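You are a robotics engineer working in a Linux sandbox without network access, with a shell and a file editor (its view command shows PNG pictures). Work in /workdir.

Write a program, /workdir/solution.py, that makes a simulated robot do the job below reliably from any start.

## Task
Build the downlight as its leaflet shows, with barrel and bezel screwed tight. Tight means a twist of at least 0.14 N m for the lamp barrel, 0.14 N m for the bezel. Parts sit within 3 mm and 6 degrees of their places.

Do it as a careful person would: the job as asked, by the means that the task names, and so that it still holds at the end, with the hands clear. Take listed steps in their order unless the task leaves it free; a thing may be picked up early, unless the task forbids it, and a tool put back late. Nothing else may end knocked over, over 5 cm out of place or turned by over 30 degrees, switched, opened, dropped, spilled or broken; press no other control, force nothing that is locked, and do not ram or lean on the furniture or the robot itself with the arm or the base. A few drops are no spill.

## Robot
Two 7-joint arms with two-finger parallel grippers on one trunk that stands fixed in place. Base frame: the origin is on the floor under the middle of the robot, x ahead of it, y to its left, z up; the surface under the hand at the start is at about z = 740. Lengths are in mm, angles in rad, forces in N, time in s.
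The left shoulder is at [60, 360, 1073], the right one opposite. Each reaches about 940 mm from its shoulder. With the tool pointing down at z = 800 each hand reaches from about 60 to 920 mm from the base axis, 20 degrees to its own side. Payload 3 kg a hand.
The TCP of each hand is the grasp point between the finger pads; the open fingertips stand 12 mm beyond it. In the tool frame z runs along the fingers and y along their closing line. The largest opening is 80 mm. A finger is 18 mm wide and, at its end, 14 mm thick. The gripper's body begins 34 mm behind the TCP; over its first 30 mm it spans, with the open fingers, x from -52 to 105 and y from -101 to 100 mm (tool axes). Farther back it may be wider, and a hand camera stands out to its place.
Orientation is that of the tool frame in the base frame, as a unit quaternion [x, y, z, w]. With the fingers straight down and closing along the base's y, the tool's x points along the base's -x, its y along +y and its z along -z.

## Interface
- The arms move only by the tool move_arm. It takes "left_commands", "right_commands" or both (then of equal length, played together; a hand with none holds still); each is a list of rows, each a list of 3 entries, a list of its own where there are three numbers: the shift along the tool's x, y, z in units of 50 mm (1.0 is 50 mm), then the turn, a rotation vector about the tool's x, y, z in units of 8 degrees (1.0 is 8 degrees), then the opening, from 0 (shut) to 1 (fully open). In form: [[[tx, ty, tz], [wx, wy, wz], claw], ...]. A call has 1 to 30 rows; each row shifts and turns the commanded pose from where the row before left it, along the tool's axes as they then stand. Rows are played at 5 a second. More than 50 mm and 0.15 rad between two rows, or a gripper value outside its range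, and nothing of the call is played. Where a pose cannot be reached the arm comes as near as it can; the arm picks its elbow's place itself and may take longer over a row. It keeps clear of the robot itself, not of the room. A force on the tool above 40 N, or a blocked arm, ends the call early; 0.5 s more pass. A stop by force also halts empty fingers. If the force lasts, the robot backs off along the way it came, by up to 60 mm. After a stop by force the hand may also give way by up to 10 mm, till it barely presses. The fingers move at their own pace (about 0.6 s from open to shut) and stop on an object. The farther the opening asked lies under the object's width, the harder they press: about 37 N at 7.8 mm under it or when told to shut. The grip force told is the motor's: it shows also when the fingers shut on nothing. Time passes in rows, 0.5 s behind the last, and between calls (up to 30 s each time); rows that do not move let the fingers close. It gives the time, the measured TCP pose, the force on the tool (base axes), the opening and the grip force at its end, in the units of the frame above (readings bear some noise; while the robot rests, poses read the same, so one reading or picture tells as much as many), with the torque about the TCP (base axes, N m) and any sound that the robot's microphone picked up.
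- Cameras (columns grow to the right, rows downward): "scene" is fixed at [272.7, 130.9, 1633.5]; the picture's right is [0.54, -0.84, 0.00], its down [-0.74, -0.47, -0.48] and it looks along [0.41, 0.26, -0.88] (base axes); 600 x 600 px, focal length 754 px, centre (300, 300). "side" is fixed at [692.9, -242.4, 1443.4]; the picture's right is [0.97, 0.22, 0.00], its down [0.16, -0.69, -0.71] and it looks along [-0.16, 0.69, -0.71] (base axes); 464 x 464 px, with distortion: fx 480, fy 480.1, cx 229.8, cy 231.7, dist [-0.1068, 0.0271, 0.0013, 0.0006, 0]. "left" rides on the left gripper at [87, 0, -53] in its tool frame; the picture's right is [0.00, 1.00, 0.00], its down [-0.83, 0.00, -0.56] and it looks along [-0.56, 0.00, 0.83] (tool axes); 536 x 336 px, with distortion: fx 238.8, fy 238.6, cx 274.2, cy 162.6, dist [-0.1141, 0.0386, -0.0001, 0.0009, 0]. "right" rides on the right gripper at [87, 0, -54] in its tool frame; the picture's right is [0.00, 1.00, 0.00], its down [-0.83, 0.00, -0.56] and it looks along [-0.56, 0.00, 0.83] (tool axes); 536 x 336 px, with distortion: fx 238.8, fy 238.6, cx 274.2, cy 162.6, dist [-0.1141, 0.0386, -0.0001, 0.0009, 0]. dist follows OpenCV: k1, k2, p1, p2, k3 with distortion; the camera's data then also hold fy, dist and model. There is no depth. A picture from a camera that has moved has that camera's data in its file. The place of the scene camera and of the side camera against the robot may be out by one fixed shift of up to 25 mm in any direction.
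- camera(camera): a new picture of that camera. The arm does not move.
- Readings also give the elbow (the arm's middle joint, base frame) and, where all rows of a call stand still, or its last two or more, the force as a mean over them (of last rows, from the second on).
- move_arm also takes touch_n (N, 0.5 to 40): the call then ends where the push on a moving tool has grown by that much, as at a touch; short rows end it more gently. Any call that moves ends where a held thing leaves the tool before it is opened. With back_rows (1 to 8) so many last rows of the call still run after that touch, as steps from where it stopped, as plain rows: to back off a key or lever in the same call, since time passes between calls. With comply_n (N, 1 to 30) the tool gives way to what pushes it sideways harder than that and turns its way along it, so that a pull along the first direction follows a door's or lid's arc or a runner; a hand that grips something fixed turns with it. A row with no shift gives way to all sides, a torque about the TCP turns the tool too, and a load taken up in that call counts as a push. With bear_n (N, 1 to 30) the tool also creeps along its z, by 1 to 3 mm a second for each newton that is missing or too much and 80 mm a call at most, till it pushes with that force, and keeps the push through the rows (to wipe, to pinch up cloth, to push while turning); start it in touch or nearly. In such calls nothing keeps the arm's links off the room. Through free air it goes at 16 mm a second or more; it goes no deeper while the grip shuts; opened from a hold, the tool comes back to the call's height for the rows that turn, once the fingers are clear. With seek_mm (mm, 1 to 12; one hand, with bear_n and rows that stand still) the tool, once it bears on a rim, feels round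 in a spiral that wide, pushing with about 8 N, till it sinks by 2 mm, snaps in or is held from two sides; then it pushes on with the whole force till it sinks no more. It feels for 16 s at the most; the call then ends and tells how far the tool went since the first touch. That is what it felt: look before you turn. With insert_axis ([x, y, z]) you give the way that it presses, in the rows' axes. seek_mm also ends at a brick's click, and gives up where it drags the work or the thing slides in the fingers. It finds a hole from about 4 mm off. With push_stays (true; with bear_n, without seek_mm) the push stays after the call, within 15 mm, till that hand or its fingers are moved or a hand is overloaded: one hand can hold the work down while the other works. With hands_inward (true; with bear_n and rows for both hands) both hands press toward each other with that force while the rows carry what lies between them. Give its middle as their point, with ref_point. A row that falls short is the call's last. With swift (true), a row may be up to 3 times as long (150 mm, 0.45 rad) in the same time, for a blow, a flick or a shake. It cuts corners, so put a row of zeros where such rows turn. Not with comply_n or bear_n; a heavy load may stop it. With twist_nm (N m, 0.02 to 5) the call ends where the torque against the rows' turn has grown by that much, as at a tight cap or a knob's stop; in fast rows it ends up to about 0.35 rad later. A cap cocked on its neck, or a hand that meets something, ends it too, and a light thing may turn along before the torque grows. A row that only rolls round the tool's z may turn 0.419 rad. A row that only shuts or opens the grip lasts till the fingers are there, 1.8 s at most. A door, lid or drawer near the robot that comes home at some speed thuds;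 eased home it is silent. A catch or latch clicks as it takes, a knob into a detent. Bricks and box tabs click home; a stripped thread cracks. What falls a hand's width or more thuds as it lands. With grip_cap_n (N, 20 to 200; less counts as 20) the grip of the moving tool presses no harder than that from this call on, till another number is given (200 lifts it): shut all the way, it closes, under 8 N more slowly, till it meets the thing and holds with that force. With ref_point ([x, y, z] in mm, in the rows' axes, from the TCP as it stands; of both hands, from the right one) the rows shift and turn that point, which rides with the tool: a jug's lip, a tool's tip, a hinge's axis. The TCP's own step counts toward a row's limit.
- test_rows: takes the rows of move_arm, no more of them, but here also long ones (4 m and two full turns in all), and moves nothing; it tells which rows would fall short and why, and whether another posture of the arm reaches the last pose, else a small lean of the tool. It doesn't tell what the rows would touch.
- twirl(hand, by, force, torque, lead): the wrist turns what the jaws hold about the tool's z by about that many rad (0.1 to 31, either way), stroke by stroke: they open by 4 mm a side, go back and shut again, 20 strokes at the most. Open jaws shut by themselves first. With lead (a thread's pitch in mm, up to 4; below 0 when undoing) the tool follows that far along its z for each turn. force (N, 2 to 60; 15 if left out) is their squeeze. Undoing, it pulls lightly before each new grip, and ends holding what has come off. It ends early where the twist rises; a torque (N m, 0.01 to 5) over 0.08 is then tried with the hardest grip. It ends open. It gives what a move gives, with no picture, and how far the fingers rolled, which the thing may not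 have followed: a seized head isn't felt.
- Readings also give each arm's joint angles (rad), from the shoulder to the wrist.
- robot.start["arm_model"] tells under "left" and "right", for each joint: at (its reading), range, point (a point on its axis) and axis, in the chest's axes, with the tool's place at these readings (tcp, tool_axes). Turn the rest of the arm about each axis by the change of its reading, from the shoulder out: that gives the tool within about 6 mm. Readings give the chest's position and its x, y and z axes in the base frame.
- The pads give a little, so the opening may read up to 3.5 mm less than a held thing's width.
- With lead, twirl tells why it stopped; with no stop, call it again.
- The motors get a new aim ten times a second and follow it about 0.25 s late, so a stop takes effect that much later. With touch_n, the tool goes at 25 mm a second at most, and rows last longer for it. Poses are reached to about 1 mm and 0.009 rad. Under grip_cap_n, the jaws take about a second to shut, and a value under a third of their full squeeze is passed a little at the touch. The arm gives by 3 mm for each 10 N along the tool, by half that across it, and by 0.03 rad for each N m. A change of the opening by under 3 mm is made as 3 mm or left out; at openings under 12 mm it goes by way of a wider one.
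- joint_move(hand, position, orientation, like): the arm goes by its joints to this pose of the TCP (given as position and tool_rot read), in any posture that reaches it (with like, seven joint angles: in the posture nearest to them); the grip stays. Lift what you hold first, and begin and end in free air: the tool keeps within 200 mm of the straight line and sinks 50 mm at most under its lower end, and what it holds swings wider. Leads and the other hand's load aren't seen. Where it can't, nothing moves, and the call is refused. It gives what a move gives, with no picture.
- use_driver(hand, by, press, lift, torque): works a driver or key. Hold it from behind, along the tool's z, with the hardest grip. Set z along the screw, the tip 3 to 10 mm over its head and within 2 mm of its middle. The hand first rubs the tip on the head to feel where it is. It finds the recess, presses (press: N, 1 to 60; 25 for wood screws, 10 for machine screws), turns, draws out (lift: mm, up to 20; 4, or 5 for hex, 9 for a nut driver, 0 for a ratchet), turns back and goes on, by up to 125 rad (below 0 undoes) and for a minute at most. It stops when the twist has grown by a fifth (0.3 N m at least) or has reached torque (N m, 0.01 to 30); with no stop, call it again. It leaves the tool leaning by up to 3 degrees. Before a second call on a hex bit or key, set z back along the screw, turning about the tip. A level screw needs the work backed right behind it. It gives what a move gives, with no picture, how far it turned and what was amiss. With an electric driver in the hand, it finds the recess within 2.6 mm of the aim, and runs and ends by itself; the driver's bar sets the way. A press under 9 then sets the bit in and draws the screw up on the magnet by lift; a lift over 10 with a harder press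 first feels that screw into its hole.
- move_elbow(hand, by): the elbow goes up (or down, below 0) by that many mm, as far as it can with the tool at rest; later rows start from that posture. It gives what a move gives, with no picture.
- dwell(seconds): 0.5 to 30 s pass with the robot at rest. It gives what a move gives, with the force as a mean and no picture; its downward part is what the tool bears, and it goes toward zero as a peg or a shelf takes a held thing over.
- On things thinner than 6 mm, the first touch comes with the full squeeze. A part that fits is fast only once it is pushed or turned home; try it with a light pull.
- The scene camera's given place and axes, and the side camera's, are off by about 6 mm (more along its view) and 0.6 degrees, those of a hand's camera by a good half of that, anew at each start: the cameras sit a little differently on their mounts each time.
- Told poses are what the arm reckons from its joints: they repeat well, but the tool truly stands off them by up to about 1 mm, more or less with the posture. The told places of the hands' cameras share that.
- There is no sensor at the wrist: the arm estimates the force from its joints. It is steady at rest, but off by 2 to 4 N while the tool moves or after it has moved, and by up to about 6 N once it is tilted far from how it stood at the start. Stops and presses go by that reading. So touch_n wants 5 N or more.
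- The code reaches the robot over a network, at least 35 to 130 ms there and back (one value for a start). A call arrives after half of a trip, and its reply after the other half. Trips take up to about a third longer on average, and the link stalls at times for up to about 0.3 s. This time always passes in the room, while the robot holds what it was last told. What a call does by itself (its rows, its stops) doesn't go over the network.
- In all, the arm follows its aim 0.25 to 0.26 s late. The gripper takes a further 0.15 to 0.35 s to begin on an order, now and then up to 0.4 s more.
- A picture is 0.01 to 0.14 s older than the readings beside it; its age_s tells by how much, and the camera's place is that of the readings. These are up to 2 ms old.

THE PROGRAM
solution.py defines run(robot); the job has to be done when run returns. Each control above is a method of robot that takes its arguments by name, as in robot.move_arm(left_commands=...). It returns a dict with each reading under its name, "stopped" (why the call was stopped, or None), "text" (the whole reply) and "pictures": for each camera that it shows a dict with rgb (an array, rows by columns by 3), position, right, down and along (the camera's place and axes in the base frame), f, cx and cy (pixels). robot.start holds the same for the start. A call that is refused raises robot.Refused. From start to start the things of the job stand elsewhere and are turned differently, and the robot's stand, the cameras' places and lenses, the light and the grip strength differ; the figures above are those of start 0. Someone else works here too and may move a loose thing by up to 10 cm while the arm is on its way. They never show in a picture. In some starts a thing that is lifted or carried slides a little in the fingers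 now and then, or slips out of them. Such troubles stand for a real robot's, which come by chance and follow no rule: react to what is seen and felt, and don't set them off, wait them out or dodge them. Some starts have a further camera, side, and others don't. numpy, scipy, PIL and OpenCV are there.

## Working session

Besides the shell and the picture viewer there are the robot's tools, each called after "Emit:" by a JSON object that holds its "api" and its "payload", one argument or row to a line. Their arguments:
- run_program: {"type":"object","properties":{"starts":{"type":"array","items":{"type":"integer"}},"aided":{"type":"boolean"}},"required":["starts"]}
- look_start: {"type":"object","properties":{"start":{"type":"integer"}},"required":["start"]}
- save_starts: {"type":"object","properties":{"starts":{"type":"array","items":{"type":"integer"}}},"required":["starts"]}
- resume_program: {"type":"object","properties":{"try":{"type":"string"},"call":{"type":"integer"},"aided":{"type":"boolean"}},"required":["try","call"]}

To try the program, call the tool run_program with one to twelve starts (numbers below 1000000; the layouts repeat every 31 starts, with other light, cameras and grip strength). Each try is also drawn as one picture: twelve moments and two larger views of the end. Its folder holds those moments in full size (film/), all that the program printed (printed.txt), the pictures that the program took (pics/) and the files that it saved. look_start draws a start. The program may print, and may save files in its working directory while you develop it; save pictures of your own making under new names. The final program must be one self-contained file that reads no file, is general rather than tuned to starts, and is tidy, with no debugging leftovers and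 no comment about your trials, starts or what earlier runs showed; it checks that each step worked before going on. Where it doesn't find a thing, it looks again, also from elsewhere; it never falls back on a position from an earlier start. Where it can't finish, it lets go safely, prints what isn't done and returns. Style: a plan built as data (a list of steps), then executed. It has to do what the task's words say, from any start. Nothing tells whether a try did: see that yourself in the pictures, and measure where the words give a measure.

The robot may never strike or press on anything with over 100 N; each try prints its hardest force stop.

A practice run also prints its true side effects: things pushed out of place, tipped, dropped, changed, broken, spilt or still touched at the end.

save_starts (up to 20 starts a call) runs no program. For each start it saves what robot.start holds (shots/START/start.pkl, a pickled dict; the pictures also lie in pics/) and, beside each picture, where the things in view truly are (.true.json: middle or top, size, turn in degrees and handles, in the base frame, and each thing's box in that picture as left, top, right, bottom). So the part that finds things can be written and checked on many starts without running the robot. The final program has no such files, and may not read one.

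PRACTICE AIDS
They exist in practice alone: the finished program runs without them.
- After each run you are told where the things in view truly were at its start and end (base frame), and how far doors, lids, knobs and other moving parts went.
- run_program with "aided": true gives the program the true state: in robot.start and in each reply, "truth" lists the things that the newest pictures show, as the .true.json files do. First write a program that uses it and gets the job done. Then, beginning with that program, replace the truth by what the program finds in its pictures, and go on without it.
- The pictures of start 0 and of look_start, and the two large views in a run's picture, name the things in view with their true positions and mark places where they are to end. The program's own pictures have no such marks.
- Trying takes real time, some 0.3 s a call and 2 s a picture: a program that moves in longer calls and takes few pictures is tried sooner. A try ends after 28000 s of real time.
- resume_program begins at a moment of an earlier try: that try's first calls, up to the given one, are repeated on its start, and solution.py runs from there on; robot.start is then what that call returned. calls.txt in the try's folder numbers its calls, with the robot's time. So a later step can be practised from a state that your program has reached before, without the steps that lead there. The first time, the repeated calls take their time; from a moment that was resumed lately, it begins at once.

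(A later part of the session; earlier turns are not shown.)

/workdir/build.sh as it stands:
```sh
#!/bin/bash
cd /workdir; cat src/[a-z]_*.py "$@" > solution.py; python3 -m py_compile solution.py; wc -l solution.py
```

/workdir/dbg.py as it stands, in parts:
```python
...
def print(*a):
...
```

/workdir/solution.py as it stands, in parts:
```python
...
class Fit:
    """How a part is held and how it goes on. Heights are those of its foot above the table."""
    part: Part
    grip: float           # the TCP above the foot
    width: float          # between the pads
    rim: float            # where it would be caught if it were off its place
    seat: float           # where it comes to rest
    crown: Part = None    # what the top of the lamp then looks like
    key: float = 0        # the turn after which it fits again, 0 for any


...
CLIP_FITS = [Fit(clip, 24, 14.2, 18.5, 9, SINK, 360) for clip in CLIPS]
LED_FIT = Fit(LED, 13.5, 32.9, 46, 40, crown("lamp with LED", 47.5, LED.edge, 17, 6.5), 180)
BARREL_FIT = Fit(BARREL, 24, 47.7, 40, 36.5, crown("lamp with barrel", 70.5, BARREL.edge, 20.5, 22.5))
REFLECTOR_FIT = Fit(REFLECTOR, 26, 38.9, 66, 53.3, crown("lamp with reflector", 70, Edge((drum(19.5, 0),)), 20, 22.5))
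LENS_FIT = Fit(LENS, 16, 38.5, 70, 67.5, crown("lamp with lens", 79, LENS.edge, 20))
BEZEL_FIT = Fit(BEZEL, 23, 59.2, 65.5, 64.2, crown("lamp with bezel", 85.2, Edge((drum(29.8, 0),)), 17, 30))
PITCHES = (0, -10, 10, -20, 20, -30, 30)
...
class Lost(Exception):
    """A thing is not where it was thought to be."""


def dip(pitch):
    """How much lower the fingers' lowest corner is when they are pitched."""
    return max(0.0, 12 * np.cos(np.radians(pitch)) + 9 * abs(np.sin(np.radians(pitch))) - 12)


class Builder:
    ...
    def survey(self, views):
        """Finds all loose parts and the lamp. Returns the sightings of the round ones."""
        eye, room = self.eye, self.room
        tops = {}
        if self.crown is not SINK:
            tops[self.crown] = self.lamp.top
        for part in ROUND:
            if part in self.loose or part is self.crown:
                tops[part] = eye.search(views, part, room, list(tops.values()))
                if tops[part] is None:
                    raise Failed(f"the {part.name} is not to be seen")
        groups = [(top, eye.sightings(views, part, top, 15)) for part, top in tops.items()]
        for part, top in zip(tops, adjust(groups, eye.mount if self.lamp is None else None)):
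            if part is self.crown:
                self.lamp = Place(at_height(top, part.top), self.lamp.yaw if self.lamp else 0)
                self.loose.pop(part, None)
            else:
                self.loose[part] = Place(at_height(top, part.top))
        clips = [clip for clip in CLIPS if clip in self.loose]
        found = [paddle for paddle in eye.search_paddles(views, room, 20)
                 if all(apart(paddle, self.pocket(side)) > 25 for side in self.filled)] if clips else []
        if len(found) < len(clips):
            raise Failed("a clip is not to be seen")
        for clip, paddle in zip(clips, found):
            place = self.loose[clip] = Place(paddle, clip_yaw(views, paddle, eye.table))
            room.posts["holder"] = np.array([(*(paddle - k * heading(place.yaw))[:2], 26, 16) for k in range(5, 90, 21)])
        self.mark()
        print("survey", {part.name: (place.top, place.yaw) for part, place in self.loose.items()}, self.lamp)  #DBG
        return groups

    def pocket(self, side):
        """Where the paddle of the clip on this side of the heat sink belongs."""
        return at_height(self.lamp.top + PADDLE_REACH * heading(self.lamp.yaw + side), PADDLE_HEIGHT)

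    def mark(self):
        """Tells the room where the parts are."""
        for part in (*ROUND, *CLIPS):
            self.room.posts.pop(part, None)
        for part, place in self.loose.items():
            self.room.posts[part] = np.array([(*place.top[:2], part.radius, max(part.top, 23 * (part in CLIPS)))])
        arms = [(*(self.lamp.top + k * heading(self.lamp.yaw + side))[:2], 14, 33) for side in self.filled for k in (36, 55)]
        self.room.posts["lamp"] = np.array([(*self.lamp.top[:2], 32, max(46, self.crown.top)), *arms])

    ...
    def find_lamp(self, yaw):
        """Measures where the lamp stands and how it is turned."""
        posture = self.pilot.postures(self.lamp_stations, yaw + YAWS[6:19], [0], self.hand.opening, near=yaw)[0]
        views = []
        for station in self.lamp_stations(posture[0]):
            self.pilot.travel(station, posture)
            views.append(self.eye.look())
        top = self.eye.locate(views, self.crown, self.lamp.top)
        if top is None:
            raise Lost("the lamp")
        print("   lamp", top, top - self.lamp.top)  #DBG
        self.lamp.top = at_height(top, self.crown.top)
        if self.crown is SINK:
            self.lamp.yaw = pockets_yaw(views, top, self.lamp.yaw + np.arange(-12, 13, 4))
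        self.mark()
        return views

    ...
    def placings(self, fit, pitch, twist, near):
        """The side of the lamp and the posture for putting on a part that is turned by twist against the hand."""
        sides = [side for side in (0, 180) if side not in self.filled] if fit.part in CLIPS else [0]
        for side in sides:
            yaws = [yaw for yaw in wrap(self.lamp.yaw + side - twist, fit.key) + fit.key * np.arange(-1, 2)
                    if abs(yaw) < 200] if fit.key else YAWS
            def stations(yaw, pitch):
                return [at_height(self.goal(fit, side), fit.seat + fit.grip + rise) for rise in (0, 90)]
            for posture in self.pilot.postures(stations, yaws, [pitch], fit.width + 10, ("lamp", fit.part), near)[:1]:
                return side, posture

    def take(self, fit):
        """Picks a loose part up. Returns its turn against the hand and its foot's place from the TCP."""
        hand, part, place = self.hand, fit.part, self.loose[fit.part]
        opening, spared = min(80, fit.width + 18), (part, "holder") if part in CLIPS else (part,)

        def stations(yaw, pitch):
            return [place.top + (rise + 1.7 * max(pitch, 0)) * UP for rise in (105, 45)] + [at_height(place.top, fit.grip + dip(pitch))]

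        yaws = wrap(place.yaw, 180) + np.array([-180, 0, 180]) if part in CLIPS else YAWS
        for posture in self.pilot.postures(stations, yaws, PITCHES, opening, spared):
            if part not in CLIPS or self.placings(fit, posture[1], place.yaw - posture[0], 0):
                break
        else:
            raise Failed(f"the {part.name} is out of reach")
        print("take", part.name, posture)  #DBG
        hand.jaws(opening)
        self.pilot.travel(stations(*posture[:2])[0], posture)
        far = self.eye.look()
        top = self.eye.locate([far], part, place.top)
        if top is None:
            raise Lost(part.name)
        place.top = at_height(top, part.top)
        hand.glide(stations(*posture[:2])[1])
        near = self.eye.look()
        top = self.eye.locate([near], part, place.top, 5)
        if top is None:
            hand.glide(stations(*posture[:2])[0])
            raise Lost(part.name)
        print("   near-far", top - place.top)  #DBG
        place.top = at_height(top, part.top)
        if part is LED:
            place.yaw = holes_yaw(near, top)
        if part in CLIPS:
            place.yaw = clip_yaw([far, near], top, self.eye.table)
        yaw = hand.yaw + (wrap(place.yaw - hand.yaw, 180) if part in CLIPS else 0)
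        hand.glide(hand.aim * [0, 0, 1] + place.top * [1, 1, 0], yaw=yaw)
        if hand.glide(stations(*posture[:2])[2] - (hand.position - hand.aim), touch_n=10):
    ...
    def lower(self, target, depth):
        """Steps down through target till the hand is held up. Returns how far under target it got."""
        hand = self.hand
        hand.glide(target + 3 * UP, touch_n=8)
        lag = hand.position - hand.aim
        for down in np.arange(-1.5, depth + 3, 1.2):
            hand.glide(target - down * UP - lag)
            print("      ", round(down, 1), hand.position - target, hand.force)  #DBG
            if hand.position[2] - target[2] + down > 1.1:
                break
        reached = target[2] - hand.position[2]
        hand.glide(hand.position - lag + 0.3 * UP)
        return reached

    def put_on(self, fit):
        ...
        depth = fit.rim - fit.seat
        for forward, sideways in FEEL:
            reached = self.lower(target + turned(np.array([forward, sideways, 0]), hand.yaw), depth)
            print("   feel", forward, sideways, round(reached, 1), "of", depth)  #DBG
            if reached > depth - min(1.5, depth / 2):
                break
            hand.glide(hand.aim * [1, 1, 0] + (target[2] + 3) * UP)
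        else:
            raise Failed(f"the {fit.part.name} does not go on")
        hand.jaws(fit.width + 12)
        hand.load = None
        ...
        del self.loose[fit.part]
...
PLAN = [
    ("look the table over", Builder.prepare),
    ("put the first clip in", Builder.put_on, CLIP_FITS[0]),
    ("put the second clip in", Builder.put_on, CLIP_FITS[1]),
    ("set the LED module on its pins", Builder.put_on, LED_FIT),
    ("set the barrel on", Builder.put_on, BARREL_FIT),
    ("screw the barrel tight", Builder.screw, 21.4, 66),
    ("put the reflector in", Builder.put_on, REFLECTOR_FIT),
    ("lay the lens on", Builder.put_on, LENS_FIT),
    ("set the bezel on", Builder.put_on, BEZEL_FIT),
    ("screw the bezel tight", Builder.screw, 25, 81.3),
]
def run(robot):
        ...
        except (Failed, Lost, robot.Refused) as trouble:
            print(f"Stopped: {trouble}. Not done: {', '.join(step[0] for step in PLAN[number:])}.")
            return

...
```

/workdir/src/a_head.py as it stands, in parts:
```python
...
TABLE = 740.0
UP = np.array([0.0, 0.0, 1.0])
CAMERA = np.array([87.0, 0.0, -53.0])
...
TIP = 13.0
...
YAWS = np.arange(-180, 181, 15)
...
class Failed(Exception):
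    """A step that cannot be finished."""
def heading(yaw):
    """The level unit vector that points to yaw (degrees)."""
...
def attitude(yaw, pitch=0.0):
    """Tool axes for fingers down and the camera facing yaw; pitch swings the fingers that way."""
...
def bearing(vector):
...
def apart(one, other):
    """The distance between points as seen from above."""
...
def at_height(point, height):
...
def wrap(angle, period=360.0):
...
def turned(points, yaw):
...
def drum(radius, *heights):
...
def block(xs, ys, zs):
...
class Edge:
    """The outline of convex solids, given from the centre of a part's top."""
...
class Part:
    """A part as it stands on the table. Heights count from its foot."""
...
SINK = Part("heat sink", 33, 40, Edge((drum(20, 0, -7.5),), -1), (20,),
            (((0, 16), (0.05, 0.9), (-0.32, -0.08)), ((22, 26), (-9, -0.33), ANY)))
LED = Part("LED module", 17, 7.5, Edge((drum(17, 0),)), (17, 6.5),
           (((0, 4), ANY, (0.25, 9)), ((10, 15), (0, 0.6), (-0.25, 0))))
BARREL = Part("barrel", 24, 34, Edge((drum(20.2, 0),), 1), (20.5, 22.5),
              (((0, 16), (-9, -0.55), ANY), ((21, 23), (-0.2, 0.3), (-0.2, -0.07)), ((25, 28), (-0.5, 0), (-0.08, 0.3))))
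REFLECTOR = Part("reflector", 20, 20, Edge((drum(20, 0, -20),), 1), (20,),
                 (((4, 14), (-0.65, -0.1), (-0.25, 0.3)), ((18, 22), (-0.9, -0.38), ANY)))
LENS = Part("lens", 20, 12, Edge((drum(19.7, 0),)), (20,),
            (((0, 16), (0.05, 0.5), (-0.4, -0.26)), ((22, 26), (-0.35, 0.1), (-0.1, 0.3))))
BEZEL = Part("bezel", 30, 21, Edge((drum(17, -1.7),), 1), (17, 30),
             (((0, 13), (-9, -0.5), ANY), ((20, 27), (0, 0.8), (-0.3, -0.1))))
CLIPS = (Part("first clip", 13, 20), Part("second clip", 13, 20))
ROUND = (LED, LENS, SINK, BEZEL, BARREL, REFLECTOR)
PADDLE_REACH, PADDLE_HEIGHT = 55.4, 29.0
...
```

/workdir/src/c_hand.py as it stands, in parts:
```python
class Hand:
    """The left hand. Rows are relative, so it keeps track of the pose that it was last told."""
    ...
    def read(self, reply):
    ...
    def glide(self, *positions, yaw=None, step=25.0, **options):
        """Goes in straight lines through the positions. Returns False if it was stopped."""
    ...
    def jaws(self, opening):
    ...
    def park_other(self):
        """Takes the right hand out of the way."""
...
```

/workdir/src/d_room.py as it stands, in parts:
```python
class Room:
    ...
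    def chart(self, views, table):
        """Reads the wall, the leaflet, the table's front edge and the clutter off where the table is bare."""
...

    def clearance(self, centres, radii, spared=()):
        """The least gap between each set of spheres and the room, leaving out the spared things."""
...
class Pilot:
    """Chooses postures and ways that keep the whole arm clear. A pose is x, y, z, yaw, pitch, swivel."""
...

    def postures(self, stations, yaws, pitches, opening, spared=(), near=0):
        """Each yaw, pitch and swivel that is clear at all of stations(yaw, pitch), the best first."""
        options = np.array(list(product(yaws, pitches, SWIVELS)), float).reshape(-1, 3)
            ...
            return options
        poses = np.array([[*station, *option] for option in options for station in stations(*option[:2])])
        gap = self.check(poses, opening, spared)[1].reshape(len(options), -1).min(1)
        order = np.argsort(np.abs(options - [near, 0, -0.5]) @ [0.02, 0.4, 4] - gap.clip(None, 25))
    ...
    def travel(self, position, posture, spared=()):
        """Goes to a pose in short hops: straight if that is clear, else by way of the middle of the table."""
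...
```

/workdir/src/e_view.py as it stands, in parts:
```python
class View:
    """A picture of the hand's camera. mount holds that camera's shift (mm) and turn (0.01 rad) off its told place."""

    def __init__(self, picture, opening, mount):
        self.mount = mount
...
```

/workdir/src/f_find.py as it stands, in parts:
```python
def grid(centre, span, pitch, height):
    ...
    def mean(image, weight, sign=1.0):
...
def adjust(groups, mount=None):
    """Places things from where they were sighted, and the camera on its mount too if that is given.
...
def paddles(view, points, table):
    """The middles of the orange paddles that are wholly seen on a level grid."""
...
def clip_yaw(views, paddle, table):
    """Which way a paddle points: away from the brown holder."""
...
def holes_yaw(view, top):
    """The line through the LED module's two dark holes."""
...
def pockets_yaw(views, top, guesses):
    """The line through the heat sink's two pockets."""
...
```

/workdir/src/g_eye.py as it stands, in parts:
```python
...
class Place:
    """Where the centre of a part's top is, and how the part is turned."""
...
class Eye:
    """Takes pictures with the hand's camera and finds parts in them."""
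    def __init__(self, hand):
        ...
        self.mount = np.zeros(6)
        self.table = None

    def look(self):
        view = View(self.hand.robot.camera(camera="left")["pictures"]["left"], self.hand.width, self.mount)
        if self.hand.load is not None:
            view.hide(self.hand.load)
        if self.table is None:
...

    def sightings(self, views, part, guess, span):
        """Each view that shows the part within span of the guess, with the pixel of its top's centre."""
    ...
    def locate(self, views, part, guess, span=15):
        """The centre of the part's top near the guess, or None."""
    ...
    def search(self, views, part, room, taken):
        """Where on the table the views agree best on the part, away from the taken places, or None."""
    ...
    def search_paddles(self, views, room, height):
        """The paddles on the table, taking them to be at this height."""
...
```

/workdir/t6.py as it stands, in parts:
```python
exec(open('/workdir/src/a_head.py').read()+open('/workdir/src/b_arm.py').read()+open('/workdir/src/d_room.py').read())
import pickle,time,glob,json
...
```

View /workdir/pics/a.png

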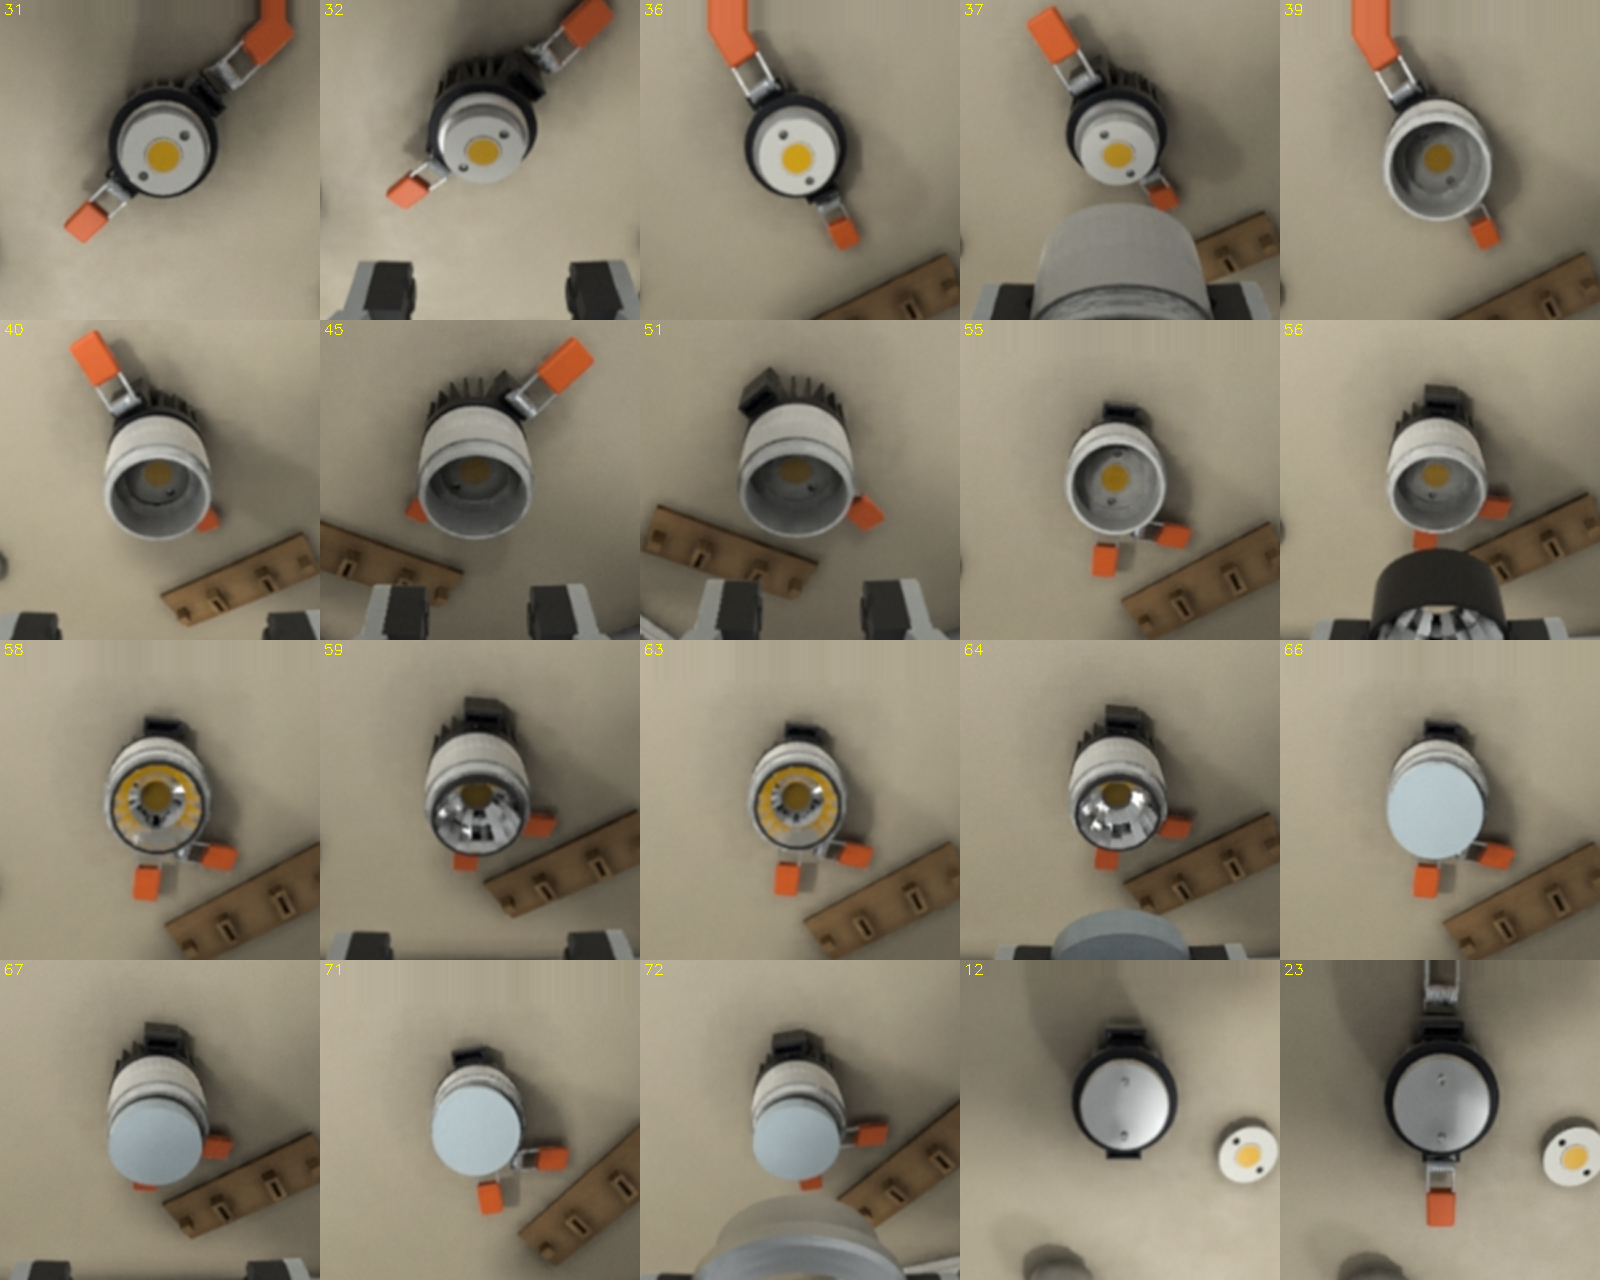

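```bash
cd /workdir && python3 - <<'E'
s=open('src/e_view.py').read()
s=s.replace('''"""A picture of the hand's camera. mount holds that camera's shift (mm) and turn (0.01 rad) off its told place."""''','''"""A picture of the hand's camera.

    mount holds how that camera is off its told place: a shift (mm) and a turn (0.01 rad) along its own axes."""''')
open('src/e_view.py','w').write(s)
s=open('src/g_eye.py').read()
s=s.replace('''        self.table = None

''','''        self.shift = np.zeros(3)
        self.table = None

''',1)
s=s.replace('''        if self.hand.load is not None:
''','''        view.tcp, view.place = self.hand.position, view.place - self.shift
        if self.hand.load is not None:
''',1)
s=s.replace('''    def sightings(''','''    def align(self, views):
        """Takes out the fixed shift between the told places of the camera and of the TCP."""
        terms = np.concatenate([np.c_[view.axes, np.eye(3)] for view in views] + [[0.3 * np.eye(6)[5]]])
        levers = np.concatenate([view.place - view.tcp for view in views] + [[0]])
        shift = np.linalg.lstsq(terms, levers, rcond=None)[0][3:]
        self.shift = self.shift + shift
        for view in views:
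            view.place = view.place - shift

    def sightings(''',1)
open('src/g_eye.py','w').write(s)
s=open('src/d_room.py').read()
s=s.replace('''    def postures(self, stations, yaws, pitches, opening, spared=(), near=0):
        """Each yaw, pitch and swivel that is clear at all of stations(yaw, pitch), the best first."""''','''    def postures(self, stations, yaws, pitches, opening, spared=(), near=0, sweep=(0,)):
        """Each yaw, pitch and swivel that is clear at all of stations(yaw, pitch), the best first.

        sweep lists the clockwise turns that the hand is to make from there."""''')
s=s.replace('''        poses = np.array([[*station, *option] for option in options for station in stations(*option[:2])])
''','''        poses = np.array([[*station, yaw - turn, pitch, swivel + turn * SWIVEL_PER_TURN]
                          for yaw, pitch, swivel in options for station in stations(yaw, pitch) for turn in sweep])
''')
s=s.replace('''    def clearance(''','''    def elbow_room(self, points, reach, spared):
        """How far the points are from being too near anything for a thing of this radius to be worked on there."""
        wall, leaflet = ((points * [1, 1, 0] + TABLE * UP) @ self.planes[:, :3].T + self.planes[:, 3]).T
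        distance = apart(points, SHOULDER)
        spare = np.min([wall - 145, leaflet - 85, points[:, 0] - self.front - 60, distance - 340, 720 - distance], 0)
        for name, posts in self.posts.items():
            if name not in spared and len(posts):
                wanted = posts[:, 2] + (85 if name == "clutter" else reach)
                spare = np.minimum(spare, (apart(points[:, None], posts) - wanted).min(1))
        return spare

    def clearance(''',1)
open('src/d_room.py','w').write(s)
s=open('src/a_head.py').read()
s=s.replace('YAWS =','SWIVEL_PER_TURN = 0.0036\nSHOULDER = np.array([60.0, 360.0])\nYAWS =')
open('src/a_head.py','w').write(s)
E
cat > src/h_job.py <<'E'
# ---------------------------------------------------------------- the job

@dataclass(frozen=True)
class Fit:
    """How a part is held and how it goes on. Heights are those of its foot above the table."""
    part: Part
    grip: float           # the TCP above the foot
    width: float          # between the pads
    rim: float            # where it would be caught if it were off its place
    seat: float           # where it comes to rest
    crown: Part = None    # what the top of the lamp then looks like
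    key: float = 0        # the turn after which it fits again, 0 for any


def crown(name, top, edge, *rims):
    return Part(name, 32, top, edge, rims)


SINK_FIT = Fit(SINK, 45.5, 39, 0, 0, SINK, 180)
CLIP_FITS = [Fit(clip, 24, 14.2, 18.5, 8.5, SINK, 360) for clip in CLIPS]
LED_FIT = Fit(LED, 13.5, 32.9, 46, 40, crown("lamp with LED", 47.5, LED.edge, 17, 6.5), 180)
BARREL_FIT = Fit(BARREL, 24, 47.7, 40, 36.5, crown("lamp with barrel", 70.5, BARREL.edge, 20.5, 22.5))
REFLECTOR_FIT = Fit(REFLECTOR, 26, 38.9, 66, 53, crown("lamp with reflector", 70, Edge((drum(20, 0, -3.5),), 1), 18, 20))
LENS_FIT = Fit(LENS, 16, 38.5, 70, 67.3, crown("lamp with lens", 79, Edge((drum(20, 0, -9),)), 20))
BEZEL_FIT = Fit(BEZEL, 23, 59.2, 65, 65, crown("lamp with bezel", 85.8, Edge((drum(29.8, 0),)), 17, 30))
PITCHES = (0, -10, 10, -20, 20, -30, 30)
# Where to try next when a part is caught: mm forward, mm sideways.
FEEL = [(0, 0), (1.2, 0), (-1.2, 0), (0, 1.2), (0, -1.2), (1.2, 1.2), (-1.2, -1.2), (1.2, -1.2), (-1.2, 1.2), (2.4, 0), (-2.4, 0)]
LIGHT_PUSH, FIRM_PUSH, TIGHT = 11, 25, 0.18


class Lost(Exception):
    """A thing is not where it was thought to be."""


def dip(pitch):
    """How much lower the fingers' lowest corner is when they are pitched."""
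    return max(0.0, 12 * np.cos(np.radians(pitch)) + 9 * abs(np.sin(np.radians(pitch))) - 12)


class Builder:
    def __init__(self, robot):
        self.hand = Hand(robot)
        self.pilot, self.eye = Pilot(self.hand), Eye(self.hand)
        self.room = self.pilot.room
        self.loose = dict.fromkeys((*ROUND, *CLIPS))   # the place of each part that is not on the lamp yet
        self.lamp = None
        self.crown = SINK
        self.filled = []   # the sides of the heat sink that have their clip
        self.creep = np.zeros(3)

    # ------------------------------------------------------------ looking

    def prepare(self):
        self.hand.park_other()
        self.pilot.travel([602, 300, 1047], [0, -34, -0.5])
        views = [self.eye.look()]
        self.pilot.travel([680, 300, 1047], [0, -12, -0.5])
        views.append(self.eye.look())
        self.room.chart(views, self.eye.table)
        views += self.overview()
        self.room.chart(views, self.eye.table)
        groups = self.survey(views)
        self.room.chart(views, self.eye.table)
        print("room", self.room.wall, self.room.back, self.room.front)  #DBG
        close = []
        for yaw in (-95, 0, 95):
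            def stations(yaw, pitch):
                return [self.lamp.top + 90 * UP + 40 * heading(yaw), self.lamp.top + 60 * UP]
            for posture in self.pilot.postures(stations, yaw + YAWS[9:16], [0, -15], 80, near=yaw)[:1]:
                for station in stations(*posture[:2]):
                    self.pilot.travel(station, posture)
                    close.append(self.eye.look())
        self.eye.align(views + close)
        sightings = self.eye.sightings(close, SINK, self.lamp.top, 15)
        self.lamp.top = adjust([(self.lamp.top, 3 * sightings), *groups], self.eye.mount)[0]
        self.lamp.yaw = pockets_yaw(close[1::2], self.lamp.top, range(0, 180, 4))
        for part, (top, sightings) in zip(ROUND, groups):
            if part in self.loose:
                self.loose[part].top = at_height(adjust([(top, sightings)])[0], part.top)
        print("mount", self.eye.mount, self.eye.shift, len(close), self.lamp)  #DBG
        self.mark()

    def overview(self):
        views = []
        for back, wall, yaw in ((120, 170, -60), (120, 400, 60), (310, 400, 60), (310, 170, -60)):
            def station(yaw, pitch):
                return [[self.room.back - back, self.room.wall - wall, TABLE + 300] - attitude(yaw, pitch) @ CAMERA]
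            for posture in self.pilot.postures(station, [yaw, yaw / 2, 0], [-25], 80, near=yaw)[:1]:
                self.pilot.travel(*station(*posture[:2]), posture)
                views.append(self.eye.look())
        return views

    def survey(self, views):
        """Finds all loose parts and the lamp. Returns the sightings of the round ones."""
        eye, room = self.eye, self.room
        tops = {}
        if self.crown is not SINK:
            tops[self.crown] = self.lamp.top
        for part in ROUND:
            if part in self.loose or part is self.crown:
                tops[part] = eye.search(views, part, room, list(tops.values()))
                if tops[part] is None:
                    raise Failed(f"the {part.name} is not to be seen")
        groups = [(top, eye.sightings(views, part, top, 15)) for part, top in tops.items()]
        for part, top in zip(tops, adjust(groups, eye.mount if self.lamp is None else None)):
            if part is self.crown:
                self.lamp = Place(at_height(top, part.top), self.lamp.yaw if self.lamp else 0)
                self.loose.pop(part, None)
            else:
                self.loose[part] = Place(at_height(top, part.top))
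        clips = [clip for clip in CLIPS if clip in self.loose]
        found = [paddle for paddle in eye.search_paddles(views, room, 20)
                 if all(apart(paddle, self.pocket(side)) > 25 for side in self.filled)] if clips else []
        if len(found) < len(clips):
            raise Failed("a clip is not to be seen")
        for clip, paddle in zip(clips, found):
            place = self.loose[clip] = Place(paddle, clip_yaw(views, paddle, eye.table))
            room.posts["holder"] = np.array([(*(paddle - k * heading(place.yaw))[:2], 26, 16) for k in range(5, 90, 21)])
        self.mark()
        print("survey", {part.name: (place.top, place.yaw) for part, place in self.loose.items()}, self.lamp)  #DBG
        return groups

    def pocket(self, side):
        """Where the paddle of the clip on this side of the heat sink belongs."""
        return at_height(self.lamp.top + PADDLE_REACH * heading(self.lamp.yaw + side), PADDLE_HEIGHT)

    def mark(self):
        """Tells the room where the parts are."""
        for part in (*ROUND, *CLIPS):
            self.room.posts.pop(part, None)
        for part, place in self.loose.items():
            self.room.posts[part] = np.array([(*place.top[:2], part.radius, max(part.top, 23 * (part in CLIPS)))])
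        arms = [(*(self.lamp.top + k * heading(self.lamp.yaw + side))[:2], 14, 33) for side in self.filled for k in (36, 55)]
        self.room.posts["lamp"] = np.array([(*self.lamp.top[:2], 32, max(46, self.crown.top)), *arms])

    def find_lamp(self, yaw):
        """Measures where the lamp stands and how it is turned."""
        def stations(yaw, _=0):
            steep = self.lamp.top + 100 * UP + 45 * heading(yaw)
            return [steep, self.lamp.top + 75 * UP] if self.hand.load is None or self.crown is SINK else [steep]

        posture = self.pilot.postures(stations, yaw + YAWS[6:19], [0], self.hand.opening, near=yaw)[0]
        views = []
        for station in stations(posture[0]):
            self.pilot.travel(station, posture)
            views.append(self.eye.look())
        top = self.eye.locate(views, self.crown, self.lamp.top)
        if top is None:
            raise Lost("the lamp")
        print("   lamp", top, top - self.lamp.top)  #DBG
        self.lamp.top = at_height(top, self.crown.top)
        if self.crown is SINK:
            self.lamp.yaw = pockets_yaw(views, top, self.lamp.yaw + np.arange(-12, 13, 4))
        self.mark()
        return views

    # ------------------------------------------------------------ picking up and putting on

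    def goal(self, fit, side):
        return self.pocket(side) if fit.part in CLIPS else self.lamp.top

    def placings(self, fit, pitch, twist, near):
        """The side of the lamp and the posture for putting on a part that is turned by twist against the hand."""
        sides = [side for side in (0, 180) if side not in self.filled] if fit.part in CLIPS else [0]
        for side in sides:
            yaws = [yaw for yaw in wrap(self.lamp.yaw + side - twist, fit.key) + fit.key * np.arange(-1, 2)
                    if abs(yaw) < 200] if fit.key else YAWS
            def stations(yaw, pitch):
                return [at_height(self.goal(fit, side), fit.seat + fit.grip + rise) for rise in (0, 90)]
            for posture in self.pilot.postures(stations, yaws, [pitch], fit.width + 10, ("lamp", fit.part), near)[:1]:
                return side, posture

    def take(self, fit):
        """Picks a loose part up. Returns its turn against the hand and its foot's place from the TCP."""
        hand, part, place = self.hand, fit.part, self.loose[fit.part]
        opening, spared = min(80, fit.width + 18), (part, "holder") if part in CLIPS else (part,)

        def stations(yaw, pitch):
            return [place.top + (rise + 1.7 * max(pitch, 0)) * UP for rise in (105, 45)] + [at_height(place.top, fit.grip + dip(pitch))]

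        yaws = wrap(place.yaw, 180) + np.array([-180, 0, 180]) if part in CLIPS else YAWS
        for posture in self.pilot.postures(stations, yaws, PITCHES, opening, spared):
            if not fit.key or self.placings(fit, posture[1], place.yaw - posture[0], 0):
                break
        else:
            raise Failed(f"the {part.name} is out of reach")
        print("take", part.name, posture)  #DBG
        hand.jaws(opening)
        self.pilot.travel(stations(*posture[:2])[0], posture)
        far = self.eye.look()
        top = self.eye.locate([far], part, place.top)
        if top is None:
            raise Lost(part.name)
        place.top = at_height(top, part.top)
        hand.glide(stations(*posture[:2])[1])
        near = self.eye.look()
        top = self.eye.locate([near], part, place.top, 5)
        if top is None:
            hand.glide(stations(*posture[:2])[0])
            raise Lost(part.name)
        print("   near-far", turned(top - place.top, -hand.yaw))  #DBG
        place.top = at_height(top, part.top)
        if part is LED:
            place.yaw = holes_yaw(near, top)
        if part in CLIPS:
            place.yaw = clip_yaw([far, near], top, self.eye.table)
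        yaw = hand.yaw + (wrap(place.yaw - hand.yaw, 180) if part in CLIPS else 0)
        hand.glide(hand.aim * [0, 0, 1] + place.top * [1, 1, 0], yaw=yaw)
        if hand.glide(stations(*posture[:2])[2] - (hand.position - hand.aim), touch_n=10):
            hand.jaws(0)
        print("   grip", hand.position - at_height(place.top, 0), hand.width)  #DBG
        if abs(hand.width - fit.width) > 2.5:
            hand.jaws(opening)
            hand.glide(stations(*posture[:2])[0])
            raise Lost(part.name)
        offset = turned(at_height(place.top, 0) - hand.position, -hand.yaw) * [1, 0, 1]
        solid = turned(block((-34, 14), (-11, 11), (3, 26)), place.yaw) if part in CLIPS else drum(part.radius + 2, -2, part.top + 2)
        hand.load = (at_height(place.top, 0) + solid - hand.position) @ hand.tool
        self.eye.look()  #DBG
        hand.glide(hand.aim + 20 * UP, step=10)
        hand.glide(hand.aim + 100 * UP)
        del self.loose[part]
        self.mark()
        return place.yaw - hand.yaw, offset

    def lower(self, target, depth):
        """Steps down through target till the hand is held up. Returns how far under target it got."""
        hand = self.hand
        hand.glide(target + 3 * UP, touch_n=8)
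        lag = hand.position - hand.aim
        for down in np.arange(-1.0, depth + 4.5, 1.2):
            hand.glide(target - down * UP - lag)
            print("      ", round(down, 1), hand.position - target, hand.force)  #DBG
            if hand.position[2] - target[2] + down > 1.2:
                break
        reached = target[2] - hand.position[2]
        hand.glide(hand.position - lag + 0.3 * UP)
        return reached

    def fetch(self, fit):
        for _ in range(4):
            try:
                return self.take(fit)
            except Lost:
                self.survey(self.overview())
        raise Failed(f"the {fit.part.name} cannot be picked up")

    def let_go(self, fit):
        self.hand.jaws(fit.width + 12)
        self.hand.load = None
        self.hand.glide(self.hand.aim + 60 * UP)

    def site_margin(self, points, yaw):
        spared = ("lamp", SINK)
        margin = self.room.elbow_room(points, 50, spared + ("holder",))
        for name, posts in self.room.posts.items():
            if name not in spared and len(posts):
                ends = [points + k * heading(yaw) for k in (-PADDLE_REACH, 0, PADDLE_REACH)]
                for end, reach in zip(ends, (28, 40, 28)):
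                    margin = np.minimum(margin, (apart(end[:, None], posts) - posts[:, 2] - reach).min(1))
        return margin

    def make_room(self):
        if self.site_margin(self.lamp.top[None], self.lamp.yaw)[0] >= 0:
            return
        points = grid((self.room.back - 230, self.room.wall - 290), 250, 10, SINK.top).reshape(-1, 3)
        yaws = (90, 60, 120, 30, 150, 0)
        merit = np.array([self.site_margin(points, yaw).clip(None, 20) - abs(yaw - 90) / 20 - apart(points, self.lamp.top) / 50 for yaw in yaws])
        k, best = np.unravel_index(merit.argmax(), merit.shape)
        print("site", self.site_margin(self.lamp.top[None], self.lamp.yaw), points[best], yaws[k], merit.max())  #DBG
        self.loose[SINK], self.lamp = self.lamp, Place(points[best], yaws[k])
        self.mark()
        twist, offset = self.take(SINK_FIT)
        side, posture = self.placings(SINK_FIT, self.hand.pitch, twist, self.hand.yaw)
        target = at_height(self.lamp.top, 0) - turned(offset, posture[0])
        self.pilot.travel(target + 100 * UP, posture, ("lamp",))
        self.eye.look()  #DBG
        self.hand.glide(target + 25 * UP)
        self.lower(target, 0)
        self.let_go(SINK_FIT)
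        self.find_lamp(self.hand.yaw)

    def put_on(self, fit):
        hand = self.hand
        twist, offset = self.fetch(fit)
        pitch = hand.pitch
        side, posture = self.placings(fit, pitch, twist, hand.yaw)
        self.find_lamp(posture[0])
        side, posture = self.placings(fit, pitch, twist, posture[0])
        print("put", fit.part.name, side, posture, offset, self.lamp)  #DBG
        target = at_height(self.goal(fit, side), fit.rim) - turned(offset, posture[0])
        self.pilot.travel(target + 25 * UP, posture, ("lamp", fit.part))
        self.eye.look()  #DBG
        depth = fit.rim - fit.seat
        for forward, sideways in FEEL:
            reached = self.lower(target + turned(np.array([forward, sideways, 0]), hand.yaw), depth)
            print("   feel", forward, sideways, round(reached, 1), "of", round(depth, 1))  #DBG
            if -min(2, max(1.3, depth / 2)) < reached - depth < 2.2:
                break
            hand.glide(hand.aim * [1, 1, 0] + (target[2] + 3) * UP)
        else:
            raise Failed(f"the {fit.part.name} does not go on")
        self.let_go(fit)
        self.crown = fit.crown
        self.lamp.top = at_height(self.lamp.top, fit.crown.top)
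        if fit.part in CLIPS:
            self.filled.append(side)
        views = self.find_lamp(wrap(self.lamp.yaw + 90 - hand.yaw / 2, 180) + hand.yaw / 2)
        for side in self.filled:  #DBG
            found = self.eye.locate(views, CLIPS[0], self.pocket(side), 12)  #DBG
            print("   paddle", side, None if found is None else turned(found - self.pocket(side), -self.lamp.yaw - side))  #DBG

    # ------------------------------------------------------------ screwing

    def watch(self, posture):
        """Looks at the lamp from above. Returns how far it has turned clockwise since the last look."""
        lamp = self.lamp
        self.pilot.travel(lamp.top + 85 * UP + 30 * heading(posture[0]), posture, ("lamp",))
        view = self.eye.look()
        top = self.eye.locate([view], self.crown, lamp.top)
        if top is None:
            raise Lost("the lamp")
        print("   moved", top - lamp.top)  #DBG
        lamp.top = at_height(top, self.crown.top)
        ends = [end for end in paddles(view, grid(top, 85, 0.5, PADDLE_HEIGHT), self.eye.table)
                if abs(apart(end, top) - PADDLE_REACH) < 6]
        turn = np.mean([wrap(lamp.yaw - bearing(end - top) - 60, 180) + 60 for end in ends]) if ends else 0
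        lamp.yaw -= turn
        print("   turned", len(ends), round(turn, 1))  #DBG
        return turn

    def stroke(self, push, turns):
        """Presses the fingertips on the lamp's top and turns clockwise in steps. Returns the mean torque."""
        hand, touch = self.hand, self.lamp.top + TIP * UP
        hand.glide(touch + 15 * UP, touch + 3 * UP)
        lag, rest = hand.position - hand.aim, hand.force[2]
        depth, torques = 0.3 * push, []
        for turn in (0, 0, *turns):
            if not hand.glide(touch - lag + depth * (self.creep - UP), yaw=hand.yaw - turn, step=4):
                break
            print("      ", turn, round(depth, 1), hand.position - touch, hand.force, hand.torque)  #DBG
            pressing = hand.force[2] - rest
            if turn:
                torques.append(hand.torque)
                self.creep -= 0.5 * (hand.position - touch) * [1, 1, 0] / depth
            depth = np.clip(depth + 0.3 * (push - pressing), 2, 18)
        self.crown = replace(self.crown, top=hand.position[2] - TIP - TABLE + 0.3)
        self.lamp.top = at_height(self.lamp.top, self.crown.top)
        hand.glide(hand.position - lag + UP, step=4)
        hand.glide(hand.aim + 30 * UP)
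        return np.mean(torques)

    def screw(self, radius, seat):
        hand, lamp = self.hand, self.lamp
        hand.jaws(2 * radius - 14)

        def stations(yaw, _):
            return [lamp.top + TIP * UP, lamp.top + 85 * UP + 30 * heading(yaw)]

        posture = self.pilot.postures(stations, YAWS, [0], hand.opening, ("lamp",), 60, (0, 60, 120))[0]
        print("screw", posture)  #DBG
        self.watch(posture)
        for _ in range(20):
            torque = self.stroke(LIGHT_PUSH, [30] * (4 if self.crown.top > seat + 0.8 else 2))
            print("stroke", round(self.crown.top, 2), round(torque, 2))  #DBG
            if self.watch(posture) > 25 and self.crown.top < seat + 1.5:
                break
        else:
            raise Failed("it does not screw down")
        for push in (FIRM_PUSH, FIRM_PUSH + 3, FIRM_PUSH + 6):
            idle = []
            for _ in range(10):
                hand.glide(hand.aim, yaw=hand.yaw - 5)
                idle.append(hand.torque)
            self.pilot.travel(lamp.top + 40 * UP, posture, ("lamp",))
            twist = self.stroke(push, [5] * 10) - np.mean(idle)
            turn = self.watch(posture)
            print("tighten", push, round(twist, 3), round(np.mean(idle), 3), round(turn), self.crown.top)  #DBG
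            if twist > TIGHT:
                break
        self.mark()


PLAN = [
    ("look the table over", Builder.prepare),
    ("give the heat sink room", Builder.make_room),
    ("put the first clip in", Builder.put_on, CLIP_FITS[0]),
    ("put the second clip in", Builder.put_on, CLIP_FITS[1]),
    ("set the LED module on its pins", Builder.put_on, LED_FIT),
    ("set the barrel on", Builder.put_on, BARREL_FIT),
    ("screw the barrel tight", Builder.screw, 21.4, 66),
    ("put the reflector in", Builder.put_on, REFLECTOR_FIT),
    ("lay the lens on", Builder.put_on, LENS_FIT),
    ("set the bezel on", Builder.put_on, BEZEL_FIT),
    ("screw the bezel tight", Builder.screw, 25, 81.3),
]


def run(robot):
    builder = Builder(robot)
    for number, (words, action, *arguments) in enumerate(PLAN):
        print("==", words)  #DBG
        try:
            action(builder, *arguments)
        except (Failed, Lost, robot.Refused) as trouble:
            print(f"Stopped: {trouble}. Not done: {', '.join(step[0] for step in PLAN[number:])}.")
            return
E
./build.sh dbg.py; cat > sm.sh <<'E'
#!/bin/bash
# summary of a run
grep -v '^     sight\|search\|^       \|^survey\|^     pic' runs/$1/out.txt | sed 's/Place(top=array//; s/  */ /g' | cut -c1-${2:-130}
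E
chmod +x sm.sh
```

```text
1092 solution.py
```

Emit:
{"api": "run_program", "payload": {
  "starts": [2,0],
  "aided": true
}}

```text
start 2: the program ran to its end; ended at 223 s after 217 calls; force stops 0; side effects: dl clip0 is still touched; picture: runs/024_start2/film.png
truly, at the start (base frame, mm): heat sink middle [634.0, 307.0, 763.0], turned -150.0 degrees; led module middle [641.0, 227.0, 744.0], turned 75.0 degrees; spring clip middle [778.0, 339.0, 754.0], turned -57.0 degrees; spring clip middle [737.0, 404.0, 754.0], turned 123.0 degrees; reflector middle [607.0, 58.0, 750.0], turned 119.0 degrees; frosted lens middle [735.0, 175.0, 746.0], turned -84.0 degrees; lamp barrel middle [492.0, 272.0, 757.0], turned 101.0 degrees; bezel middle [708.0, 77.0, 750.0], turned 153.0 degrees; red plug middle [540.0, -22.0, 746.0], turned 90.0 degrees; green plug middle [592.0, -22.0, 746.0], turned 90.0 degrees; blue plug middle [488.0, -22.0, 746.0], turned 90.0 degrees; yellow plug middle [644.0, -22.0, 746.0], turned 90.0 degrees
truly, at the end (base frame, mm): heat sink middle [636.0, 308.0, 763.0], turned -150.0 degrees; led module middle [641.0, 227.0, 744.0], turned 75.0 degrees; spring clip middle [598.0, 280.0, 775.0], turned -142.0 degrees; spring clip middle [676.0, 331.0, 762.0], turned 30.0 degrees; reflector middle [607.0, 58.0, 750.0], turned 119.0 degrees; frosted lens middle [735.0, 175.0, 746.0], turned -84.0 degrees; lamp barrel middle [492.0, 272.0, 757.0], turned 101.0 degrees; bezel middle [708.0, 77.0, 750.0], turned 153.0 degrees; clip holder middle [757.0, 372.0, 748.0], turned -57.0 degrees; green plug middle [592.0, -22.0, 746.0], turned 90.0 degrees; red plug middle [540.0, -22.0, 746.0], turned 90.0 degrees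; yellow plug middle [644.0, -22.0, 746.0], turned 90.0 degrees; blue plug middle [488.0, -22.0, 746.0], turned 90.0 degrees; downlight leaflet middle [960.0, 279.0, 873.0], turned -89.0 degrees
Stopped: the second clip does not go on. Not done: put the second clip in, set the LED module on its pins, set the barrel on, screw the barrel tight, put the reflector in, lay the lens on, set the bezel on, screw the bezel tight.

start 0: the program ran to its end; ended at 13 s after 8 calls; force stops 0; side effects: none; picture: runs/024_start0/film.png
truly, at the start (base frame, mm): heat sink middle [665.0, 472.0, 763.0], turned 162.0 degrees; led module middle [472.0, 288.0, 744.0], turned 71.0 degrees; spring clip middle [653.0, 325.0, 754.0], turned -87.0 degrees; spring clip middle [649.0, 401.0, 754.0], turned 93.0 degrees; reflector middle [666.0, 232.0, 750.0], turned 140.0 degrees; frosted lens middle [566.0, 97.0, 746.0], turned -16.0 degrees; lamp barrel middle [508.0, 489.0, 757.0], turned 157.0 degrees; bezel middle [575.0, 291.0, 750.0], turned 90.0 degrees; yellow plug middle [544.0, -22.0, 746.0], turned 90.0 degrees; green plug middle [492.0, -22.0, 746.0], turned 90.0 degrees; red plug middle [440.0, -22.0, 746.0], turned 90.0 degrees; blue plug middle [388.0, -22.0, 746.0], turned 90.0 degrees
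truly, at the end (base frame, mm): heat sink middle [665.0, 472.0, 763.0], turned 162.0 degrees; led module middle [472.0, 288.0, 744.0], turned 71.0 degrees; spring clip middle [653.0, 325.0, 754.0], turned -87.0 degrees; spring clip middle [649.0, 401.0, 754.0], turned 93.0 degrees; reflector middle [666.0, 232.0, 750.0], turned 140.0 degrees; frosted lens middle [566.0, 97.0, 746.0], turned -16.0 degrees; lamp barrel middle [508.0, 489.0, 757.0], turned 157.0 degrees; bezel middle [575.0, 291.0, 750.0], turned 90.0 degrees; clip holder middle [651.0, 363.0, 748.0], turned -87.0 degrees; downlight leaflet middle [832.0, 264.0, 873.0], turned -91.0 degrees; brown mailer left inner wall middle [493.0, -577.0, 741.0], turned to 0.0 degrees (shut 90.0, open 0.0); socket lid middle [672.0, -555.0, 794.0], turned to -0.0 degrees (shut 0.0, open 115.0); yellow plug middle [544.0, -22.0, 746.0], turned 90.0 degrees
truly, parts that move: socket lid turns from 0 (shut) to 115 (open) degrees: -0 at the start, -0 to -0 on the way, -0 at the end; brown mailer left inner wall turns from 90 (shut) to 0 (open) degrees: 0 at the start, 0 to 0 on the way, 0 at the end
Stopped CRASH Traceback (most recent call last):
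  File "solution.py", line 1090, in run
    try: _run(_Spy(robot))
         ~~~~^^^^^^^^^^^^^
  File "solution.py", line 1063, in run
    action(builder, *arguments)
    ~~~~~~^^^^^^^^^^^^^^^^^^^^^
  File "solution.py", line 715, in prepare
    views = [self.eye.look()]
             ~~~~~~~~~~~~~^^
  File "solution.py", line 593, in look
    view = View(self.hand.robot.camera(camera="left")["pictures"]["left"], self.hand.width, self.mount)
                ~~~~~~~~~~~~~~~~~~~~~~^^^^^^^^^^^^^^^
  File "solution.py", line 1085, in call
    print('     pic',len(_log)-1,'call',_n[0],*[(t['name'].split()[-1],*t['centre'],t['yaw'],t['tilt']) for t in r.get('truth') or [] if t['name']=='heat sink' or (t['centre'][2]>764.5 and 'leaf' not in t['name'])])
                                                                                    ~^^^^^^^
KeyError: 'yaw'
```

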